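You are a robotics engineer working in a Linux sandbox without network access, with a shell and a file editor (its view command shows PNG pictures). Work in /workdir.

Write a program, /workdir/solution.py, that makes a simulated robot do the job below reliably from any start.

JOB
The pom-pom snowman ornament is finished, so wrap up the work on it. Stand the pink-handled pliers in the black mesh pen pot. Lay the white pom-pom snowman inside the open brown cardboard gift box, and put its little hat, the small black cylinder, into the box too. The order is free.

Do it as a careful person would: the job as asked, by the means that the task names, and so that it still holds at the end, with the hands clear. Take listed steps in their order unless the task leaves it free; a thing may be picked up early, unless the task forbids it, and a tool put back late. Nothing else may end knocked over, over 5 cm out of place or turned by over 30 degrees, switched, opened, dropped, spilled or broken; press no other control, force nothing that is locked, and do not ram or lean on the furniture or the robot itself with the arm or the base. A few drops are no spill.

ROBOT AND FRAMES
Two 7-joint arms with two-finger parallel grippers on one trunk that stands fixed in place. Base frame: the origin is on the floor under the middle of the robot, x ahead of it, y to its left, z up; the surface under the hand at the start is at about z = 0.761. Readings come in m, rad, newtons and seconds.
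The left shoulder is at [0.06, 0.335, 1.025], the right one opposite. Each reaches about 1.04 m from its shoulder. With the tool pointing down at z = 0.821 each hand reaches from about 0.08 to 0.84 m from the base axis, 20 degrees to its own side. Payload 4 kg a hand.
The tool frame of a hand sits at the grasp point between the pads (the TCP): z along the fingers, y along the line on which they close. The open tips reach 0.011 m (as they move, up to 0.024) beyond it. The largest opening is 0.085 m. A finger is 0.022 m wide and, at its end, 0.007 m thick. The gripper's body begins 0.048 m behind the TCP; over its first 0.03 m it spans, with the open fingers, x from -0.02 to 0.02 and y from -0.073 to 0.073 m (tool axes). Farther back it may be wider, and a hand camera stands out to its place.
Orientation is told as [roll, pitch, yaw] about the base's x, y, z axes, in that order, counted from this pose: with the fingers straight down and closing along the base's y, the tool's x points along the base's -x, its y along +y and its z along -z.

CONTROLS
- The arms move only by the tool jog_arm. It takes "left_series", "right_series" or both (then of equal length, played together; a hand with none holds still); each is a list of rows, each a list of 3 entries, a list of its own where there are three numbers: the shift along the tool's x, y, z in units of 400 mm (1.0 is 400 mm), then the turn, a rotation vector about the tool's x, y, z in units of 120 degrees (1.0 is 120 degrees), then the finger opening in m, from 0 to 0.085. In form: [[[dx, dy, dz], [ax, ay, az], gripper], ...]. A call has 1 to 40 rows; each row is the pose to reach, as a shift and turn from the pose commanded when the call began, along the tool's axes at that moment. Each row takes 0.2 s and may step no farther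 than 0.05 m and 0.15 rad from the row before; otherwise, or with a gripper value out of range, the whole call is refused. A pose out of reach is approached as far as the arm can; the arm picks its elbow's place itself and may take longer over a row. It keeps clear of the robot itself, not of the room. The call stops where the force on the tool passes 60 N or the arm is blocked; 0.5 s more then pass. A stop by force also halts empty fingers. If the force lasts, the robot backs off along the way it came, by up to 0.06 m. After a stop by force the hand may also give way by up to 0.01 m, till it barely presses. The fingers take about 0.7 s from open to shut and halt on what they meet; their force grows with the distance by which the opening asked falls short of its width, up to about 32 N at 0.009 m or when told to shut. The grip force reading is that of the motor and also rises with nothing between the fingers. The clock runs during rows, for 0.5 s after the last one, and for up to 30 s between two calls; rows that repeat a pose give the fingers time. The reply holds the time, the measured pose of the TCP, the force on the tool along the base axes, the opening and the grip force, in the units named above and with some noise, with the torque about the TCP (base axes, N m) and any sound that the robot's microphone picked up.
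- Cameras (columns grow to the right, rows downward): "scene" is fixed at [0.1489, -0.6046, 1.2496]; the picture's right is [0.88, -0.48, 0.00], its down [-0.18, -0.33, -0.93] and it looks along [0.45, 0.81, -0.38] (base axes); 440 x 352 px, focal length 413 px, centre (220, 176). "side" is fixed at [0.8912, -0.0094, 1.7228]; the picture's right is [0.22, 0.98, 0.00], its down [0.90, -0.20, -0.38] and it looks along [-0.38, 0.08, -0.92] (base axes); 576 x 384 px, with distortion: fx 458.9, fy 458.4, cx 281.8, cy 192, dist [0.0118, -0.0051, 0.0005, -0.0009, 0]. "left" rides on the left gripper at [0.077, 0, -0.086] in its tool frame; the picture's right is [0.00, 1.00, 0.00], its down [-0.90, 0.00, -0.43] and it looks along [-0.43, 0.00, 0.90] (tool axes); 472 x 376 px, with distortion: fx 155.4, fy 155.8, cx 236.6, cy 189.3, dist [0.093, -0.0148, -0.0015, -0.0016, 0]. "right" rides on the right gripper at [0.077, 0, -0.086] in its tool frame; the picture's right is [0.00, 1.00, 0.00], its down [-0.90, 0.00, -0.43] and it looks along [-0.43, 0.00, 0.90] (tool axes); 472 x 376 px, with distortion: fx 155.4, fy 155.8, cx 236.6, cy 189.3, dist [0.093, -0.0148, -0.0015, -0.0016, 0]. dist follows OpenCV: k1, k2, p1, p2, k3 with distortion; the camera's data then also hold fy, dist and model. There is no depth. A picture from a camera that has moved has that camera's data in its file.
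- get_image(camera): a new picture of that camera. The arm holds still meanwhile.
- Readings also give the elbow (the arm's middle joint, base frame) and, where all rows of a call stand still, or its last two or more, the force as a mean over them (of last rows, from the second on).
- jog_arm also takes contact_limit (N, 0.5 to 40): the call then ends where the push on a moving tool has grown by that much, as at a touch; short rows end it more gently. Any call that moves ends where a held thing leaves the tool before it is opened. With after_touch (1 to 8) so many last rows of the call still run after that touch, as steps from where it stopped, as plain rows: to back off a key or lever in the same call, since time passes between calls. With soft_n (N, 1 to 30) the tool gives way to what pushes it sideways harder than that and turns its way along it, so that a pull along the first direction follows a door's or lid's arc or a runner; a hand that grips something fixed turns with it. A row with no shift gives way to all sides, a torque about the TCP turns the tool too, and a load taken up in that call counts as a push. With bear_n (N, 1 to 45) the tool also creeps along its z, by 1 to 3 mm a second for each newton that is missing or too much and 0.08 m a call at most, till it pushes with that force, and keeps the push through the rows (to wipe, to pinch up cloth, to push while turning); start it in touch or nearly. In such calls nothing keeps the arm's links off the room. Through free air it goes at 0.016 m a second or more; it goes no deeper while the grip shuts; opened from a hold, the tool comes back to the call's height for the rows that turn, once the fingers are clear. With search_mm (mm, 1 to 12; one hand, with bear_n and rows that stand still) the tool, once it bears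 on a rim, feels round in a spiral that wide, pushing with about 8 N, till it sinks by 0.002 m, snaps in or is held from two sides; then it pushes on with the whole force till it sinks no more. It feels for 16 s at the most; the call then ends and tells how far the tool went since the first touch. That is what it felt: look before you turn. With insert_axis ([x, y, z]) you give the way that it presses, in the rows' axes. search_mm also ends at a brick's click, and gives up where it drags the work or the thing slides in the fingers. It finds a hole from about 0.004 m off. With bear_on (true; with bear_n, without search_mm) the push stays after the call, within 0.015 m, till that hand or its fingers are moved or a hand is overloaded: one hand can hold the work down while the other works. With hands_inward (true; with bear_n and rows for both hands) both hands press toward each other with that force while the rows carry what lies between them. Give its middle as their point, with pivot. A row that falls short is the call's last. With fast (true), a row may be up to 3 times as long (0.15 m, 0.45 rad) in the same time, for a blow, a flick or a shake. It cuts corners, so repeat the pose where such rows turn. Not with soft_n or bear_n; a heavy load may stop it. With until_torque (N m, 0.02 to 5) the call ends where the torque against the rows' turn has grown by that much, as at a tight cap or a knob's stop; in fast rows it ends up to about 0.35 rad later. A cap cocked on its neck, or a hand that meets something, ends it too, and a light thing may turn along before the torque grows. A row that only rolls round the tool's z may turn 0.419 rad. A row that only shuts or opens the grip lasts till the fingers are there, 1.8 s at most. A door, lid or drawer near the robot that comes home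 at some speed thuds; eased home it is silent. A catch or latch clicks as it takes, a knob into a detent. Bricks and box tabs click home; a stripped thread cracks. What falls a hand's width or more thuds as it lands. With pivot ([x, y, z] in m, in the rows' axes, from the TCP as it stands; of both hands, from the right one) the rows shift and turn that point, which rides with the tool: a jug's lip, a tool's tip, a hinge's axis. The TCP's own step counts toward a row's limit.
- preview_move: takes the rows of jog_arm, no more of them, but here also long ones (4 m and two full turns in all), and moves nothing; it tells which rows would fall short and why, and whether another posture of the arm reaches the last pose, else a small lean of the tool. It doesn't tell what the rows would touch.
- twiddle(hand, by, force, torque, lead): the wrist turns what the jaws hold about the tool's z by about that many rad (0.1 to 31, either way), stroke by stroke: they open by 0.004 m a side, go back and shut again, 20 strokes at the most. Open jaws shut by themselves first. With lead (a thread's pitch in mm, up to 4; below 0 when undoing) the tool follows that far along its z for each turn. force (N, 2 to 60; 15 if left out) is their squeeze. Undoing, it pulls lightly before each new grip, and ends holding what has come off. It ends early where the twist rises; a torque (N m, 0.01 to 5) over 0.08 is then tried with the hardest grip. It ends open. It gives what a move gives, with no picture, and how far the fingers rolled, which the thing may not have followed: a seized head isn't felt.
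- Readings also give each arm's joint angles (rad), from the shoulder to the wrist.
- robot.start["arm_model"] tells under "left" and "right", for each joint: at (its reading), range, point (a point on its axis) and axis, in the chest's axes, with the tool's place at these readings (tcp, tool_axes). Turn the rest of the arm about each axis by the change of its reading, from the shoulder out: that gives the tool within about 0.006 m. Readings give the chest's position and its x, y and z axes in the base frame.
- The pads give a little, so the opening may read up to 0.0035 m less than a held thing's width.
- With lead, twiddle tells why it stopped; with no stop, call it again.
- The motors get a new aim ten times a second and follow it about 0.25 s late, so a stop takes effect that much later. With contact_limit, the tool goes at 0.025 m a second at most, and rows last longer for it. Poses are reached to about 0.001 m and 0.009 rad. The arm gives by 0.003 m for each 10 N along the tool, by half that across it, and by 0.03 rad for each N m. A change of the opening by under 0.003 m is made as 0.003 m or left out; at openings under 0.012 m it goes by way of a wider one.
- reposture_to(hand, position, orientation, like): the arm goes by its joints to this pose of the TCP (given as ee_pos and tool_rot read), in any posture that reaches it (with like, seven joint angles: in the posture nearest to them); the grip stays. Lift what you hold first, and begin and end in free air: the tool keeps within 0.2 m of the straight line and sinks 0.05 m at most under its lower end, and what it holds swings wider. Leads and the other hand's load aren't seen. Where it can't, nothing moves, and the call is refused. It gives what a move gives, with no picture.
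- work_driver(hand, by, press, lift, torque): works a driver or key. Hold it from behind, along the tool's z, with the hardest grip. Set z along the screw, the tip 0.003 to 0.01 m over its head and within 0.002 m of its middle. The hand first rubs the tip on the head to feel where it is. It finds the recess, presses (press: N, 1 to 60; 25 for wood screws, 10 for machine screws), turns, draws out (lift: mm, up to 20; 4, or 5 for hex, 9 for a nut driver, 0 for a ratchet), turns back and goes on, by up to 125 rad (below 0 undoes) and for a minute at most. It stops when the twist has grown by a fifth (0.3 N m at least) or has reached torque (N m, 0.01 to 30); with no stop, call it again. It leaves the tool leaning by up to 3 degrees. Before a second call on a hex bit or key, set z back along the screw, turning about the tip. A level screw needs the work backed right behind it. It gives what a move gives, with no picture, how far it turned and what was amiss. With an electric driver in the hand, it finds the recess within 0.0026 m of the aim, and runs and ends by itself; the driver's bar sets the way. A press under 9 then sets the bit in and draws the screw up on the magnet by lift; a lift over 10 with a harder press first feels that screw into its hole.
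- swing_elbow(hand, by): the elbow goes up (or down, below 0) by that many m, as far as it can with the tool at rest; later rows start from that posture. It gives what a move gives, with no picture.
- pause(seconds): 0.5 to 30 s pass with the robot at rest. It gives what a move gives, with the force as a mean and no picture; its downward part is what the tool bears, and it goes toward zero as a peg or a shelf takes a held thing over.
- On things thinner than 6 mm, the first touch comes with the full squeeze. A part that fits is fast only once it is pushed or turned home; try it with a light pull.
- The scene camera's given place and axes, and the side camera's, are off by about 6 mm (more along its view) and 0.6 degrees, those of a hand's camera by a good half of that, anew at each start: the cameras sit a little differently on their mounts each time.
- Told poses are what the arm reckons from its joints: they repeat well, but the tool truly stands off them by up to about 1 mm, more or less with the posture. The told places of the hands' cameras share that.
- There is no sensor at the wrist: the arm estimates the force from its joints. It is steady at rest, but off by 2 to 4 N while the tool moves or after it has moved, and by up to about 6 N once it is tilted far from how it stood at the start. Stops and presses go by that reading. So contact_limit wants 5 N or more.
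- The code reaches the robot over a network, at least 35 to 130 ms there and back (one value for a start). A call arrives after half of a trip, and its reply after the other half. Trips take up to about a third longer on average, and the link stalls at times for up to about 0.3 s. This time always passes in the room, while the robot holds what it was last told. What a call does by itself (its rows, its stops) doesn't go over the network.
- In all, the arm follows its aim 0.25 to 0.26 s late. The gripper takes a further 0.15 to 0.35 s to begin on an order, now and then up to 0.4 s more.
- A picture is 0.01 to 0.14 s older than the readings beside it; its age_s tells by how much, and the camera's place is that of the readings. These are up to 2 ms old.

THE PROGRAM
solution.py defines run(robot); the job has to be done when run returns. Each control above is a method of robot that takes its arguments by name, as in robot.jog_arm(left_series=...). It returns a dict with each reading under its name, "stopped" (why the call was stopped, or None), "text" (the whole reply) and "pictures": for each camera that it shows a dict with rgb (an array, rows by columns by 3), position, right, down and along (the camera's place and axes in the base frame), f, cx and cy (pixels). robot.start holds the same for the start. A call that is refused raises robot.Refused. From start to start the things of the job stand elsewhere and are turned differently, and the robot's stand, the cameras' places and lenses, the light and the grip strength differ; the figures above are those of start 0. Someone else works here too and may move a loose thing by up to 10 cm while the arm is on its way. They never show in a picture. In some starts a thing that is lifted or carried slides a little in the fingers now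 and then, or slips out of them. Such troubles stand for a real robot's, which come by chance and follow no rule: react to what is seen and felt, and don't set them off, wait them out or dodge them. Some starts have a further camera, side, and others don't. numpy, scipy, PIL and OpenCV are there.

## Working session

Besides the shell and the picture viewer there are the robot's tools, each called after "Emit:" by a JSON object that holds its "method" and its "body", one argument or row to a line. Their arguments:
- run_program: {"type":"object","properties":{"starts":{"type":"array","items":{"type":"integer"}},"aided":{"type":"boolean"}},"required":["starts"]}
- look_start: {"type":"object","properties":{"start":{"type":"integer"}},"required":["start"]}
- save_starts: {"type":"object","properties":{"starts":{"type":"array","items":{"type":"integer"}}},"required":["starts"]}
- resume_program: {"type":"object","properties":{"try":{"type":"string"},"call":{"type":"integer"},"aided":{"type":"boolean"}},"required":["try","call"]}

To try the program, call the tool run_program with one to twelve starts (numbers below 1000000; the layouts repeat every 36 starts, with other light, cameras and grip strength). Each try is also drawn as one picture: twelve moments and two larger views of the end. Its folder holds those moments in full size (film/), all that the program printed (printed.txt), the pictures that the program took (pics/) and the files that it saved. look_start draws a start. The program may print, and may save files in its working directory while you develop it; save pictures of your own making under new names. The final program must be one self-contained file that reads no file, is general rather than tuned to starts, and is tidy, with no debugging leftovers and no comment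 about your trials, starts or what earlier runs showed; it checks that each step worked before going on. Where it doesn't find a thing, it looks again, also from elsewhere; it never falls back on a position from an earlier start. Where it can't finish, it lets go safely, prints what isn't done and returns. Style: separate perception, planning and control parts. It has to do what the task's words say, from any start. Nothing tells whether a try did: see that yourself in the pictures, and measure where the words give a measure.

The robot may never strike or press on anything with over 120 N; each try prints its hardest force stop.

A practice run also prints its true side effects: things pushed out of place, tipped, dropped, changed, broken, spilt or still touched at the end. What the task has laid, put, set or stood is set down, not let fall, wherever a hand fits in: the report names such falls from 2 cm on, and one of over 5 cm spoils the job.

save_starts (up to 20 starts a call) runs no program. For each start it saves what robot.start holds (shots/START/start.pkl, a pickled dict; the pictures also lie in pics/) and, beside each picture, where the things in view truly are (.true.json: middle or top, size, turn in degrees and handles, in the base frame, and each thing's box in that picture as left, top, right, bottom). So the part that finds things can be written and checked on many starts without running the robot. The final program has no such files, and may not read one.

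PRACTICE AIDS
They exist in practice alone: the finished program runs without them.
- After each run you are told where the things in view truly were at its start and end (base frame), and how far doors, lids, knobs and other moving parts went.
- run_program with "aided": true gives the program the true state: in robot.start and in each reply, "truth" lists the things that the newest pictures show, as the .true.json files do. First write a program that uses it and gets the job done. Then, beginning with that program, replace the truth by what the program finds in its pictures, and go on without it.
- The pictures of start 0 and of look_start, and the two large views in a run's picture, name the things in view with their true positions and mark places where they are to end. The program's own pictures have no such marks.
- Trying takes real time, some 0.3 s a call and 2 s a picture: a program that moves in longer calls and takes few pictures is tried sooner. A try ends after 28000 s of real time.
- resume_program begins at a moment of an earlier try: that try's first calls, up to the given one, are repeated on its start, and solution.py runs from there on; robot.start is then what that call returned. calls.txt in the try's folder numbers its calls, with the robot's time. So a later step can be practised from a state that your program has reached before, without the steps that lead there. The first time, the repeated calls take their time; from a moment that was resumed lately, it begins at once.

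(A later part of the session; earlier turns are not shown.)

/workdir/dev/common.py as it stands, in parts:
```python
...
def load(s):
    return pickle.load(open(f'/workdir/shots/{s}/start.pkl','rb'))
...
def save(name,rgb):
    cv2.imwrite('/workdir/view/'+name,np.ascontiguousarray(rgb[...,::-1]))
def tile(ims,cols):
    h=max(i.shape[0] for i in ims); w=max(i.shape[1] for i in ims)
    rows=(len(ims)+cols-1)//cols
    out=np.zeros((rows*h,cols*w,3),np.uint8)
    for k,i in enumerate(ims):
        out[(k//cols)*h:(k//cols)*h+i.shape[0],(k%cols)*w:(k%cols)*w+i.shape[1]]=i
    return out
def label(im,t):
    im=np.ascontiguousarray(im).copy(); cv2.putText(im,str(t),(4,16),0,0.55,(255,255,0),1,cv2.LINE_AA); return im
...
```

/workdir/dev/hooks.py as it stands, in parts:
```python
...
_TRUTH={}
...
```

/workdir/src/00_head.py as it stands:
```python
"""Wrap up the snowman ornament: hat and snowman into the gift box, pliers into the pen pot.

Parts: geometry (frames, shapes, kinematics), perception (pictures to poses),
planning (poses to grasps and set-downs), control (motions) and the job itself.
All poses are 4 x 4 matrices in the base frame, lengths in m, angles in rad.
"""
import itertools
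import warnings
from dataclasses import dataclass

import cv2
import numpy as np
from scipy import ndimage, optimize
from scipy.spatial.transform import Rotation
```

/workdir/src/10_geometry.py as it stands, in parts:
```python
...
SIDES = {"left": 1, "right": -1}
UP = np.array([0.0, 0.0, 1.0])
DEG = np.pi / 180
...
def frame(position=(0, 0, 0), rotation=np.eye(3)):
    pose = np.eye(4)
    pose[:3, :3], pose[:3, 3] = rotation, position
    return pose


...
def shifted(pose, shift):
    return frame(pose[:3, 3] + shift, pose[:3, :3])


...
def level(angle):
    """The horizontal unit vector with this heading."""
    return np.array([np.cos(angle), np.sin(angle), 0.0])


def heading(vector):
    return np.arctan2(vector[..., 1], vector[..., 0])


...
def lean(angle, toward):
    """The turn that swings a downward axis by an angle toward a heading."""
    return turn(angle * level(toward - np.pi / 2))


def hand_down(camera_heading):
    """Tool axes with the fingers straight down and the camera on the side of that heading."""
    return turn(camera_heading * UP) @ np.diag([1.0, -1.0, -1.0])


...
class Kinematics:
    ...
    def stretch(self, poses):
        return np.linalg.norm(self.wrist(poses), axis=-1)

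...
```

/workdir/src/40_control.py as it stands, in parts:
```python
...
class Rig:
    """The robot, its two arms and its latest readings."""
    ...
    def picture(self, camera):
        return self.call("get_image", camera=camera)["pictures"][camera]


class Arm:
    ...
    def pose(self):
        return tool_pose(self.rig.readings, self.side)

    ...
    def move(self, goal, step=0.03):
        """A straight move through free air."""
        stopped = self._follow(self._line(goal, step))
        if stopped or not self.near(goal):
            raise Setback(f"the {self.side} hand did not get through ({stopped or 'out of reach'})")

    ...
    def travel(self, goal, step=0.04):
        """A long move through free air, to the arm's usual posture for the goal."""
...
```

Emit:
{"method": "run_program", "body": {
  "starts": [1,13,18],
  "aided": true
}}

```text
start 1: the program ran to its end; ended at 57 s after 39 calls; force stops 0; side effects: none; picture: runs/007_start1/film.png
truly, at the start (base frame, m): cutting pliers middle [0.709, 0.069, 0.772], turned 104.0 degrees; pen pot middle [0.827, 0.229, 0.81], turned -123.0 degrees; pom-pom snowman middle [0.685, -0.178, 0.784]; gift box top [0.747, -0.073, 0.765], turned 179.0 degrees; toy hat crown middle [0.587, -0.232, 0.772], turned 117.0 degrees; gift box middle [0.747, -0.073, 0.796], turned 179.0 degrees; checked ribbon middle [0.557, 0.147, 0.766], its own corners [[0.548, 0.173, 0.763], [0.525, 0.095, 0.761], [0.526, 0.095, 0.77], [0.548, 0.173, 0.772]], 36% lying open; ribbon spool middle [0.564, 0.15, 0.767], turned -24.0 degrees; grey second winding arch middle [0.613, 0.237, 0.769], turned to 0.0 degrees (shut 0.0, open 120.0); pom-pom maker middle [0.619, 0.25, 0.771], turned -15.0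 degrees; grey first winding arch middle [0.624, 0.262, 0.769], turned to -0.0 degrees (shut 0.0, open 120.0); pipe cleaner middle [0.629, 0.155, 0.764]; brown second winding arch middle [0.626, 0.293, 0.769], turned to -0.0 degrees (shut 0.0, open 120.0); pom-pom maker middle [0.642, 0.297, 0.771], turned -70.0 degrees; brown first winding arch middle [0.658, 0.3, 0.769], turned to 0.0 degrees (shut 0.0, open 120.0); clothes peg leg middle [0.531, 0.442, 0.766], turned to -0.0 degrees (shut 0.0, open 13.0)
truly, at the end (base frame, m): cutting pliers middle [0.709, 0.069, 0.772], turned 104.0 degrees; pen pot middle [0.827, 0.229, 0.81], turned -123.0 degrees; pom-pom snowman middle [0.685, -0.178, 0.784]; gift box top [0.747, -0.073, 0.765], turned 179.0 degrees; toy hat crown middle [0.587, -0.232, 0.772], turned 117.0 degrees; gift box middle [0.747, -0.073, 0.796], turned 179.0 degrees; pom-pom maker middle [0.619, 0.25, 0.771], turned -15.0 degrees; pom-pom maker middle [0.642, 0.297, 0.771], turned -70.0 degrees; grey first winding arch middle [0.624, 0.262, 0.769], turned to -0.0 degrees (shut 0.0, open 120.0); brown first winding arch middle [0.658, 0.3, 0.769], turned to 0.0 degrees (shut 0.0, open 120.0); grey second winding arch middle [0.613, 0.237, 0.769], turned to 0.0 degrees (shut 0.0, open 120.0); brown second winding arch middle [0.626, 0.293, 0.769], turned to -0.0 degrees (shut 0.0, open 120.0); pipe cleaner middle [0.629, 0.155, 0.764]; ribbon spool middle [0.564, 0.15, 0.767], turned -24.0 degrees; checked ribbon middle [0.557, 0.147, 0.766], its own corners [[0.548, 0.173, 0.763], [0.525, 0.095, 0.761], [0.526, 0.095, 0.77], [0.548, 0.173, 0.772]], 36% lying open; pliers handle middle [0.729, 0.075, 0.769], turned to 0.2 degrees (shut 0.0, open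 38.0)
truly, parts that move: grey second winding arch turns from 0 (shut) to 120 (open) degrees: 0 at the start, 0 to 0 on the way, 0 at the end; grey first winding arch turns from 0 (shut) to 120 (open) degrees: -0 at the start, -0 to -0 on the way, -0 at the end; brown second winding arch turns from 0 (shut) to 120 (open) degrees: -0 at the start, -0 to -0 on the way, -0 at the end; brown first winding arch turns from 0 (shut) to 120 (open) degrees: 0 at the start, 0 to 0 on the way, 0 at the end; clothes peg leg turns from 0 (shut) to 13 (open) degrees: -0 at the start, -0 to -0 on the way, -0 at the end; pliers handle turns from 0 (shut) to 38 (open) degrees: 0.2 at the start, 0.2 to 0.2 on the way, 0.2 at the end; clothes peg leg turns from 0 (shut) to 13 (open) degrees: -0 at the start, -0 to -0 on the way, -0 at the end; clothes peg leg turns from 0 (shut) to 13 (open) degrees: -0 at the start, -0 to -0 on the way, -0 at the end

start 13: the program crashed; ended at 12 s after 6 calls; force stops 0; side effects: none; picture: runs/007_start13/film.png
truly, at the start (base frame, m): cutting pliers middle [0.399, 0.563, 0.766], turned 127.0 degrees; pen pot middle [0.668, 0.77, 0.81], turned -87.0 degrees; pom-pom snowman middle [0.535, 0.372, 0.784]; gift box top [0.607, 0.467, 0.765], turned -4.0 degrees; toy hat crown middle [0.464, 0.458, 0.772], turned 93.0 degrees; gift box middle [0.607, 0.467, 0.796], turned -4.0 degrees; pliers handle middle [0.415, 0.578, 0.766], turned to -0.0 degrees (shut 0.0, open 38.0); glue gun middle [0.556, 0.292, 0.81], turned 48.0 degrees; glue gun trigger middle [0.547, 0.281, 0.791], turned to -0.0 degrees (shut 0.0, open 16.0); ribbon spool middle [0.414, 0.7, 0.767], turned -24.0 degrees; checked ribbon middle [0.407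, 0.697, 0.766], its own corners [[0.398, 0.723, 0.763], [0.375, 0.645, 0.761], [0.376, 0.645, 0.77], [0.398, 0.723, 0.772]], 36% lying open; pipe cleaner middle [0.526, 0.6, 0.763]; pipe cleaner middle [0.479, 0.705, 0.763]; grey second winding arch middle [0.464, 0.787, 0.769], turned to 0.0 degrees (shut 0.0, open 120.0); pom-pom maker middle [0.469, 0.8, 0.771], turned -15.0 degrees; grey first winding arch middle [0.474, 0.812, 0.769], turned to -0.0 degrees (shut 0.0, open 120.0)
truly, at the end (base frame, m): cutting pliers middle [0.399, 0.563, 0.766], turned 127.0 degrees; pen pot middle [0.668, 0.77, 0.81], turned -87.0 degrees; pom-pom snowman middle [0.535, 0.372, 0.784]; gift box top [0.607, 0.467, 0.765], turned -4.0 degrees; toy hat crown middle [0.464, 0.458, 0.772], turned 93.0 degrees; gift box middle [0.607, 0.467, 0.796], turned -4.0 degrees; pliers handle middle [0.415, 0.578, 0.766], turned to -0.0 degrees (shut 0.0, open 38.0); ribbon spool middle [0.414, 0.7, 0.767], turned -24.0 degrees; checked ribbon middle [0.407, 0.697, 0.766], its own corners [[0.398, 0.723, 0.763], [0.375, 0.645, 0.761], [0.376, 0.645, 0.77], [0.398, 0.723, 0.772]], 36% lying open; pipe cleaner middle [0.526, 0.6, 0.763]; pipe cleaner middle [0.479, 0.705, 0.763]; grey second winding arch middle [0.464, 0.787, 0.769], turned to 0.0 degrees (shut 0.0, open 120.0); pom-pom maker middle [0.469, 0.8, 0.771], turned -15.0 degrees; grey first winding arch middle [0.474, 0.812, 0.769], turned to -0.0 degrees (shut 0.0, open 120.0); glue gun middle [0.556, 0.292, 0.81], turned 48.0 degrees; brown second winding arch middle [0.476, 0.843, 0.769], turned to -0.0 degrees (shut 0.0, open 120.0)
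truly, parts that move: pliers handle turns from 0 (shut) to 38 (open) degrees: -0 at the start, -0 to -0 on the way, -0 at the end; glue gun trigger turns from 0 (shut) to 16 (open) degrees: -0 at the start, -0 to -0 on the way, -0 at the end; grey second winding arch turns from 0 (shut) to 120 (open) degrees: 0 at the start, 0 to 0 on the way, 0 at the end; grey first winding arch turns from 0 (shut) to 120 (open) degrees: -0 at the start, -0 to -0 on the way, -0 at the end; brown second winding arch turns from 0 (shut) to 120 (open) degrees: -0 at the start, -0 to -0 on the way, -0 at the end
Traceback (most recent call last):
  File "solution.py", line 403, in run
    try: _run(robot)
         ~~~~^^^^^^^
  File "solution.py", line 358, in run
    arm.travel(v); rig.tag='survey'; rig.picture(side)
    ~~~~~~~~~~^^^
  File "solution.py", line 331, in travel
    raise Setback(f"the {self.side} hand did not get through ({stopped or 'out of reach'})")
<run_path>.Setback: the right hand did not get through (stopped in row 25 (right hand): the arm was blocked (hand on something outside); the commanded pose is now the measured one)

start 18: the program ran to its end; ended at 73 s after 41 calls; force stops 0; side effects: none; picture: runs/007_start18/film.png
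truly, at the start (base frame, m): cutting pliers middle [0.775, 0.248, 0.766], turned -140.0 degrees; pen pot middle [0.998, -0.049, 0.81], turned 96.0 degrees; pom-pom snowman middle [0.642, -0.186, 0.784]; gift box top [0.732, -0.147, 0.766], turned 154.0 degrees; toy hat crown middle [0.53, -0.079, 0.772], turned -112.0 degrees; gift box middle [0.732, -0.147, 0.797], turned 154.0 degrees; glue gun middle [0.6, -0.258, 0.81], turned 3.0 degrees
truly, at the end (base frame, m): cutting pliers middle [0.775, 0.248, 0.766], turned -140.0 degrees; pen pot middle [0.998, -0.049, 0.81], turned 96.0 degrees; pom-pom snowman middle [0.642, -0.186, 0.784]; gift box top [0.732, -0.147, 0.766], turned 154.0 degrees; toy hat crown middle [0.53, -0.079, 0.772], turned -112.0 degrees; gift box middle [0.732, -0.147, 0.797], turned 154.0 degrees; yarn end middle [0.892, -0.187, 0.776]; yarn ball middle [0.914, -0.247, 0.806], turned -115.0 degrees; pipe cleaner middle [0.797, -0.018, 0.763]; pipe cleaner middle [0.837, 0.089, 0.763]; ribbon spool middle [0.788, 0.132, 0.767], turned -69.0 degrees; checked ribbon middle [0.78, 0.135, 0.766], its own corners [[0.793, 0.159, 0.763], [0.721, 0.12, 0.761], [0.722, 0.12, 0.77], [0.793, 0.159, 0.772]], 36% lying open; drip tile middle [0.678, -0.265, 0.763], turned -87.0 degrees; grey second winding arch middle [0.884, 0.159, 0.769], turned to 0.0 degrees (shut 0.0, open 120.0); glue gun middle [0.6, -0.258, 0.81], turned 3.0 degrees; pom-pom maker middle [0.897, 0.164, 0.771], turned -60.0 degrees
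truly, parts that move: pliers handle turns from 0 (shut) to 38 (open) degrees: 0 at the start, 0 to 0 on the way, 0 at the end; grey second winding arch turns from 0 (shut) to 120 (open) degrees: 0 at the start, 0 to 0 on the way, 0 at the end; grey first winding arch turns from 0 (shut) to 120 (open) degrees: -0 at the start, -0 to -0 on the way, -0 at the end; brown second winding arch turns from 0 (shut) to 120 (open) degrees: -0 at the start, -0 to -0 on the way, -0 at the end; glue gun trigger turns from 0 (shut) to 16 (open) degrees: -0 at the start, -0 to -0 on the way, -0 at the end; wire stand turns from 0 (shut) to 100 (open) degrees: -0 at the start, -0 to -0 on the way, -0 at the end; heat switch slides from 0 (shut) to 5 (open) mm: -0 at the start, -0 to -0 on the way, -0 at the end; clothes peg leg turns from 0 (shut) to 13 (open) degrees: -0 at the start, -0 to -0 on the way, -0 at the end
```

```bash
cd /workdir && cat runs/007_start13/calls.log; echo; cat runs/007_start1/calls.log | cut -c1-220
```

```text
1.3 jog_arm left 1  [0.4013, 0.5712, 1.0901] [0.002, 0.002, 0.004] q [-0.312, 0.257, 0.41, 1.433, -0.099, 1.473, -2.424] F [-0.4, 0.0, -0.2] w 0.0852 0.0  
2.9 jog_arm right 5  [0.4156, 0.0485, 1.0506] [0.192, 0.183, -0.466] q [0.618, 0.433, -0.082, 1.325, -0.216, 1.286, 2.018] F [-0.8, -0.1, -0.8] w 0.0852 0.1  
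6.3 jog_arm right 14  [0.3704, 0.2508, 1.0191] [-0.002, 0.602, -2.058] q [1.269, 0.485, 0.3, 1.504, -0.3, 0.583, 0.243] F [1.4, 0.9, -0.2] w 0.0852 0.1  
11.9 jog_arm right 26  [0.4421, -0.3961, 1.1002] [-0.227, -0.078, 1.52] q [0.67, 0.009, 0.969, 1.709, -0.145, 1.229, -1.299] F [1.8, -0.1, -1.9] w 0.0852 0.1 stopped in row 25 (right hand): the arm was blocked (hand on something outside); the commanded pose is now the measured one 

1.4 jog_arm right 4  [0.4027, -0.3797, 1.1164] [0.005, -0.002, 0.002] q [-1.213, 0.424, -1.569, 1.525, 0.421, 1.607, 2.806] F [0.0, -1.2, 2.6] w 0.0851 0.0  
4.0 jog_arm left 10  [0.5682, 0.2264, 1.05] [-0.183, 0.18, 1.082] q [-0.127, 0.452, -0.298, 1.316, -0.106, 1.281, 1.932] F [1.0, 0.3, -1.6] w 0.0851 0.2  
7.6 jog_arm left 14  [0.6471, 0.0338, 1.0209] [0.01, 0.612, 2.672] q [0.536, 0.471, 0.12, 1.513, -0.15, 0.552, 0.129] F [1.3, -0.4, -1.2] w 0.0851 0.0  
12.3 jog_arm left 20  [0.3595, 0.4997, 1.1003] [0.206, -0.072, -1.232] q [0.119, -0.098, 0.681, 1.782, -0.056, 1.251, -1.339] F [0.5, -0.4, -0.6] w 0.0851 0.1  
15.1 jog_arm right 10  [0.5656, -0.2288, 1.0493] [0.183, 0.183, -1.089] q [-0.483, 0.595, -0.969, 1.314, 0.288, 1.299, 1.625] F [-1.1, -0.7, 0.8] w 0.0851 0.0  
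18.6 jog_arm right 14  [0.6465, -0.0381, 1.0215] [-0.005, 0.611, -2.675] q [0.244, 0.492, -0.325, 1.506, 0.298, 0.567, -0.222] F [-1.4, -0.3, -0.5] w 0.0851 0.1  
23.4 jog_arm right 20  [0.3576, -0.4988, 1.0992] [-0.202, -0.07, 1.223] q [-0.325, -0.07, 0.281, 1.777, -0.103, 1.257, -1.295] F [1.3, -0.8, 1.4] w 0.0851 0.0  
27.4 jog_arm right 11  [0.5276, -0.1916, 0.9302] [-0.005, 0.002, 2.257] q [0.195, 0.529, -0.14, 1.543, 0.079, 1.072, -1.237] F [0.5, -0.1, 0.1] w 0.0451 0.1  
29.5 jog_arm right 3  [0.5864, -0.2315, 0.8698] [0.007, -0.002, 2.257] q [0.119, 0.707, -0.112, 1.426, 0.086, 1.019, -1.134] F [0.4, -1.0, -0.6] w 0.0451 0.1  
30.8 jog_arm right 2  [0.5571, -0.237, 0.9105] [0.005, -0.002, 2.257] q [0.11, 0.595, -0.117, 1.492, 0.075, 1.065, -1.129] F [-0.9, -0.8, 1.1] w 0.0451 0.1  
33.0 jog_arm right 4  [0.6249, -0.1427, 0.9503] [0.002, -0.005, 1.972] q [0.29, 0.761, -0.058, 1.035, 0.035, 1.349, -1.51] F [1.5, -1.7, 0.0] w 0.0664 0.1  
35.1 jog_arm right 3  [0.6848, -0.1771, 0.8849] [-0.001, 0.004, 1.97] q [0.225, 0.937, -0.04, 0.892, 0.037, 1.311, -1.428] F [0.2, -1.5, 0.6] w 0.0664 0.1  
36.2 jog_arm right 2  [0.6549, -0.1843, 0.924] [-0.003, 0.004, 1.97] q [0.222, 0.82, -0.04, 1.005, 0.033, 1.312, -1.429] F [1.0, -0.7, 0.4] w 0.0661 0.0  
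39.2 jog_arm right 11  [0.6828, -0.0434, 0.9405] [-0.024, 0.084, -3.058] q [0.358, 0.974, -0.257, 0.66, 0.225, 1.436, -0.431] F [-0.7, -2.1, 1.5] w 0.0252 0.1  
40.5 jog_arm right 3  [0.7472, -0.0741, 0.8854] [-0.052, 0.16, -3.058] q [0.286, 1.084, -0.25, 0.609, 0.227, 1.295, -0.344] F [-1.4, -1.0, 1.2] w 0.0252 0.1  
42.4 jog_arm right 2  [0.7192, -0.0846, 0.9248] [-0.052, 0.164, -3.06] q [0.253, 0.958, -0.3, 0.766, 0.26, 1.271, -0.379] F [0.7, -0.5, 0.7] w 0.0252 0.1  
46.7 jog_arm right 18  [0.3586, -0.4987, 1.0998] [-0.199, -0.07, 1.227] q [-0.445, -0.061, 0.169, 1.768, -0.113, 1.262, -1.281] F [1.6, -0.8, 1.9] w 0.0252 0.0  
51.8 jog_arm left 22  [0.6801, 0.1332, 0.93] [-0.003, -0.002, 2.583] q [0.337, 0.932, 0.091, 0.752, -0.07, 1.459, 0.283] F [-0.1, 0.8, -2.0] w 0.0683 0.0  
53.1 jog_arm left 3  [0.7086, 0.0688, 0.88] [-0.011, 0.087, 2.585] q [0.405, 1.035, 0.086, 0.698, -0.082, 1.323, 0.209] F [1.3, 0.0, -1.5] w 0.0683 0.1  
54.3 jog_arm left 2  [0.6807, 0.0805, 0.9199] [-0.011, 0.091, 2.583] q [0.407, 0.908, 0.08, 0.841, -0.073, 1.304, 0.213] F [-0.4, 0.6, -1.7] w 0.0683 0.0  
55.9 jog_arm left 5  [0.6991, 0.2461, 1.0007] [0.005, -0.002, 3.006] q [0.166, 0.908, 0.152, 0.579, -0.126, 1.662, 0.052] F [-1.7, 0.8, -2.7] w 0.0543 0.0  
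57.2 jog_arm left 2  [0.6689, 0.2504, 1.0409] [-0.002, -0.003, 3.005] q [0.176, 0.801, 0.154, 0.667, -0.108, 1.682, 0.054] F [-0.5, 0.6, -0.2] w 0.0543 0.1  
```

View /workdir/runs/007_start13/film.png

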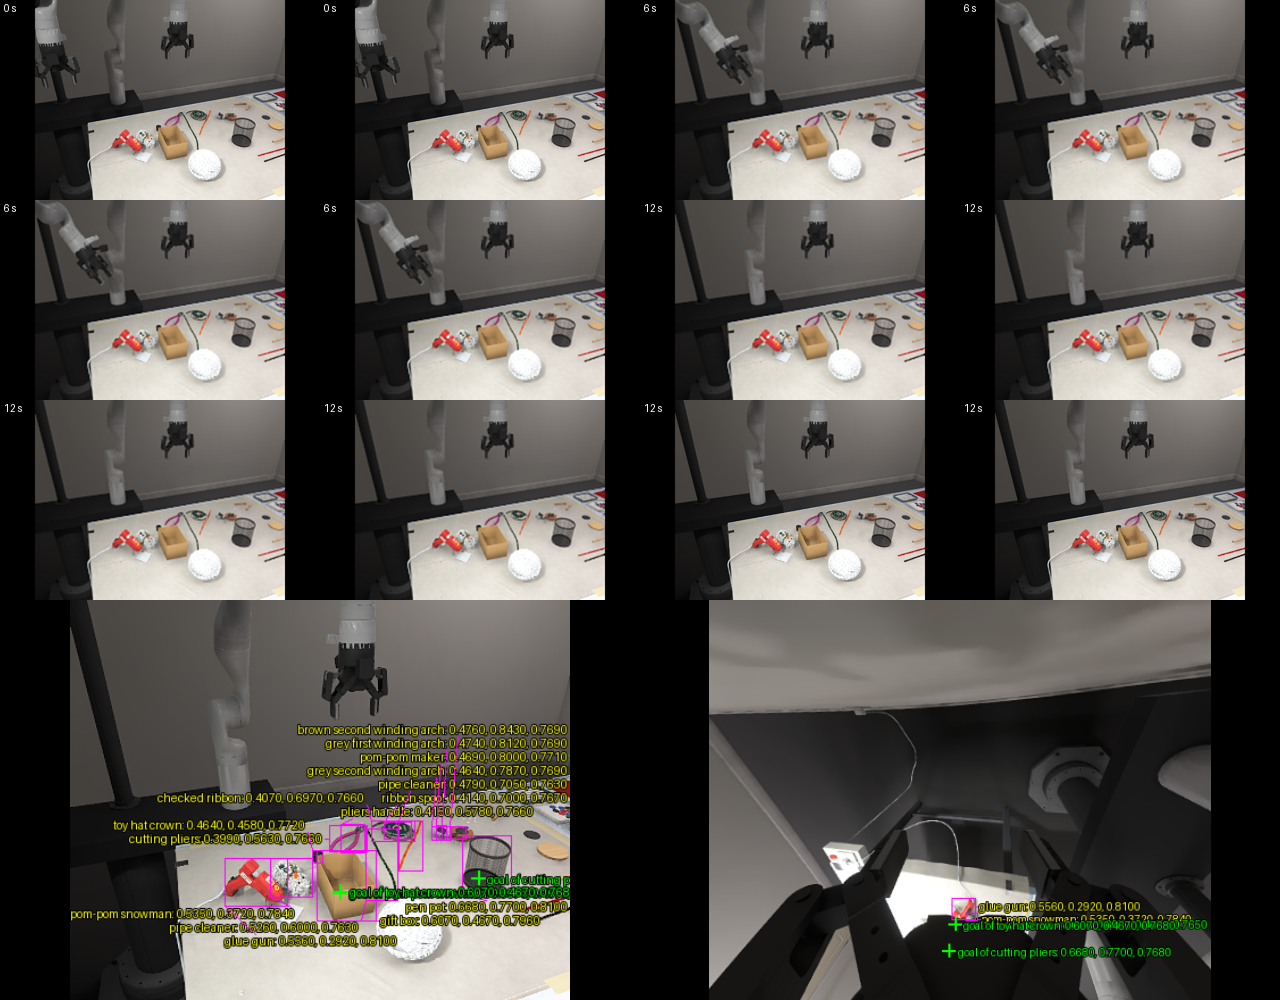

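```bash
cd /workdir && cat > /tmp/a.py <<'E'
import sys; sys.path.insert(0,'dev')
from common import *
ims=[]
for s in (13,21,23,27,29,35):
    st=load(s)
    print(s,st['left_ee_pos'],st['right_ee_pos'],st['right_elbow'],st['pictures']['scene']['position'],st['pictures']['side']['position'])
    for c in ('right','side'):
        im=st['pictures'][c]['rgb']
        im=(255*(im/255.)**0.6).astype(np.uint8)
        ims.append(label(cv2.resize(im,(472,340)),f'{s} {c}'))
save('room.png',tile(ims,4))
E
python3 /tmp/a.py; ls runs/007_start13/film runs/007_start13/pics
```

```text
13 [0.4014, 0.5711, 1.0901] [0.4518, 0.0853, 1.0496] [0.2471, -0.1541, 1.3579] [1.2313 0.2007 1.3281] [0.449  0.2651 1.8388]
21 [0.3563, 0.4108, 1.174] [0.375, 0.0312, 1.0503] [0.1751, -0.2071, 1.41] [1.2753 0.0901 1.3169] [0.6572 0.7581 2.1594]
23 [0.4329, 0.4536, 1.0959] [0.3762, 0.0136, 1.05] [0.1672, -0.2152, 1.4148] [-0.1412  0.963   1.2724] [0.6704 0.1749 1.7722]
27 [0.2953, 0.4563, 1.1551] [0.3757, 0.0153, 1.1224] [0.1589, -0.2122, 1.4163] [1.3481 0.2336 1.297 ] [0.6822 0.3261 1.8578]
29 [0.426, 0.4563, 1.1111] [0.3742, 0.0364, 1.0497] [0.1761, -0.203, 1.409] [ 1.1263 -0.0489  1.2891] [0.3656 0.2625 1.8379]
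35 [0.37, 0.5021, 1.1661] [0.3731, 0.0484, 1.1005] [0.1731, -0.1942, 1.407] [ 1.0969 -0.0776  1.3224] [0.4664 0.505  1.8661]
runs/007_start13/film:
00_0s.png
01_0s.png
02_6s.png
03_6s.png
04_6s.png
05_6s.png
06_12s.png
07_12s.png
08_12s.png
09_12s.png
10_12s.png
11_12s.png

runs/007_start13/pics:
000_left.json
000_left.png
000_right.json
000_right.png
000_scene.json
000_scene.png
000_side.json
000_side.png
003_right.json
003_right.png
006_right.json
006_right.png
```

View /workdir/view/room.png

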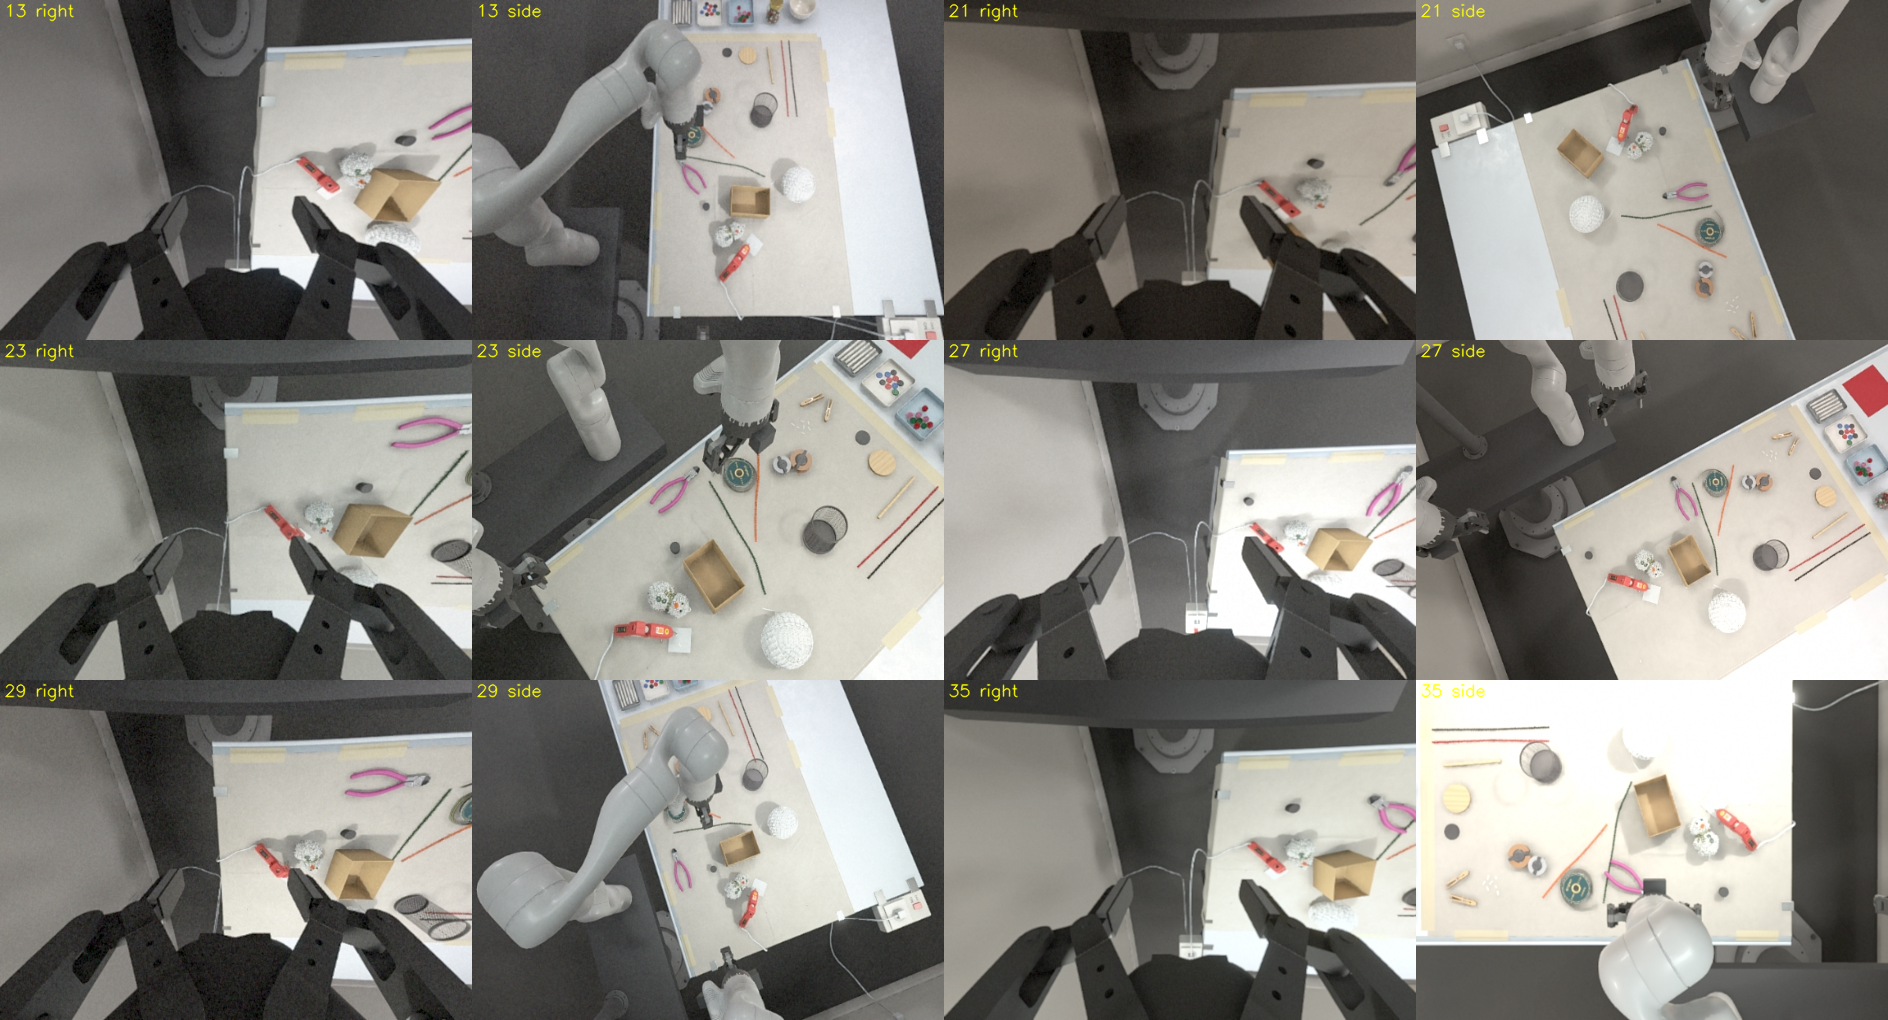

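```bash
cd /workdir && cat > dev/collect.py <<'E'

def survey_poses(model, side, centre, span):
    s=SIDES[side]
    az=heading(centre-model.shoulder)
    def at(az,radius,z,cam,tilt,toward):
        p=model.shoulder*[1,1,0]+radius*level(az)+z*UP
        return frame(p,lean(tilt*DEG,toward)@hand_down(cam))
    v1=at(az+s*15*DEG,0.52,1.05,az-s*90*DEG,15,az-s*45*DEG)
    v2=at(az,0.66,1.02,az,35,az)
    y=min(0.55,span[1]+0.33) if s>0 else max(-0.50,span[0]-0.33)
    park=frame([0.36,y,1.10],lean(12*DEG,0)@hand_down(s*110*DEG))
    return v1,v2,park
def run(robot):
    rig=Rig(robot)
    P=lambda n: np.array(_TRUTH[n]['centre'])
    pts=np.array([P(n) for n in('gift box','pen pot','cutting pliers','toy hat crown','pom-pom snowman') if n in _TRUTH])
    centre=pts.mean(0); span=pts[:,1].min(),pts[:,1].max()
    if span[0]>0.1:
        order=['left']; a=rig.arms['right']; a.travel(survey_poses(a.model,'right',centre,span)[2]); rig.tag='survey'; rig.picture('right')
    else:
        order=['left','right']
        idle=rig.arms[order[1]]
        idle.move(shifted(idle.pose,[0,SIDES[idle.side]*max(0,0.38-SIDES[idle.side]*idle.pose[1,3]),0]),0.04)
    for side in order:
        arm=rig.arms[side]
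        for k,v in enumerate(survey_poses(arm.model,side,centre,span)):
            arm.travel(v); rig.tag='survey'; rig.picture(side)
    for c in rig.fixed_cameras: rig.picture(c)
    rng=np.random.default_rng(int(abs(robot.start['left_ee_pos'][0])*1e4))
    last=None
    for name,op,zs in (('toy hat crown',0.045,(0.93,0.87)),('pom-pom snowman',0.066,(0.95,0.885)),('gift box',0.025,(0.94,0.885)),('cutting pliers',0.068,(0.93,0.88)),('pen pot',0.054,(1.0,))):
        p=P(name)
        side=min(order,key=lambda s:np.linalg.norm(p-rig.arms[s].model.shoulder))
        if last and last!=side:
            a=rig.arms[last]; a.travel(survey_poses(a.model,last,centre,span)[2])
        last=side; arm=rig.arms[side]; arm.opening=op
        az=heading(p-arm.model.shoulder); cam=az+rng.uniform(-2,2)
        if name=='pen pot': cam=az; p=p-0.13*level(az)
        for k,z in enumerate(zs):
            for tilt in range(0,80,5):
                g=frame([p[0],p[1],z],lean(tilt*DEG,az)@hand_down(cam))
                if k==0 and name!='pen pot': g=shifted(g,-0.05*level(az)+0.05*level(az+1.57))
                if arm.model.stretch(g)<0.72: break
            arm.travel(g); rig.tag=name+str(k); rig.picture(side)
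        arm.travel(shifted(arm.pose,0.04*UP-0.03*level(az)))
E
cat src/00_head.py src/10_geometry.py src/40_control.py dev/collect.py dev/hooks.py > solution.py
```

```text
(no output)
```

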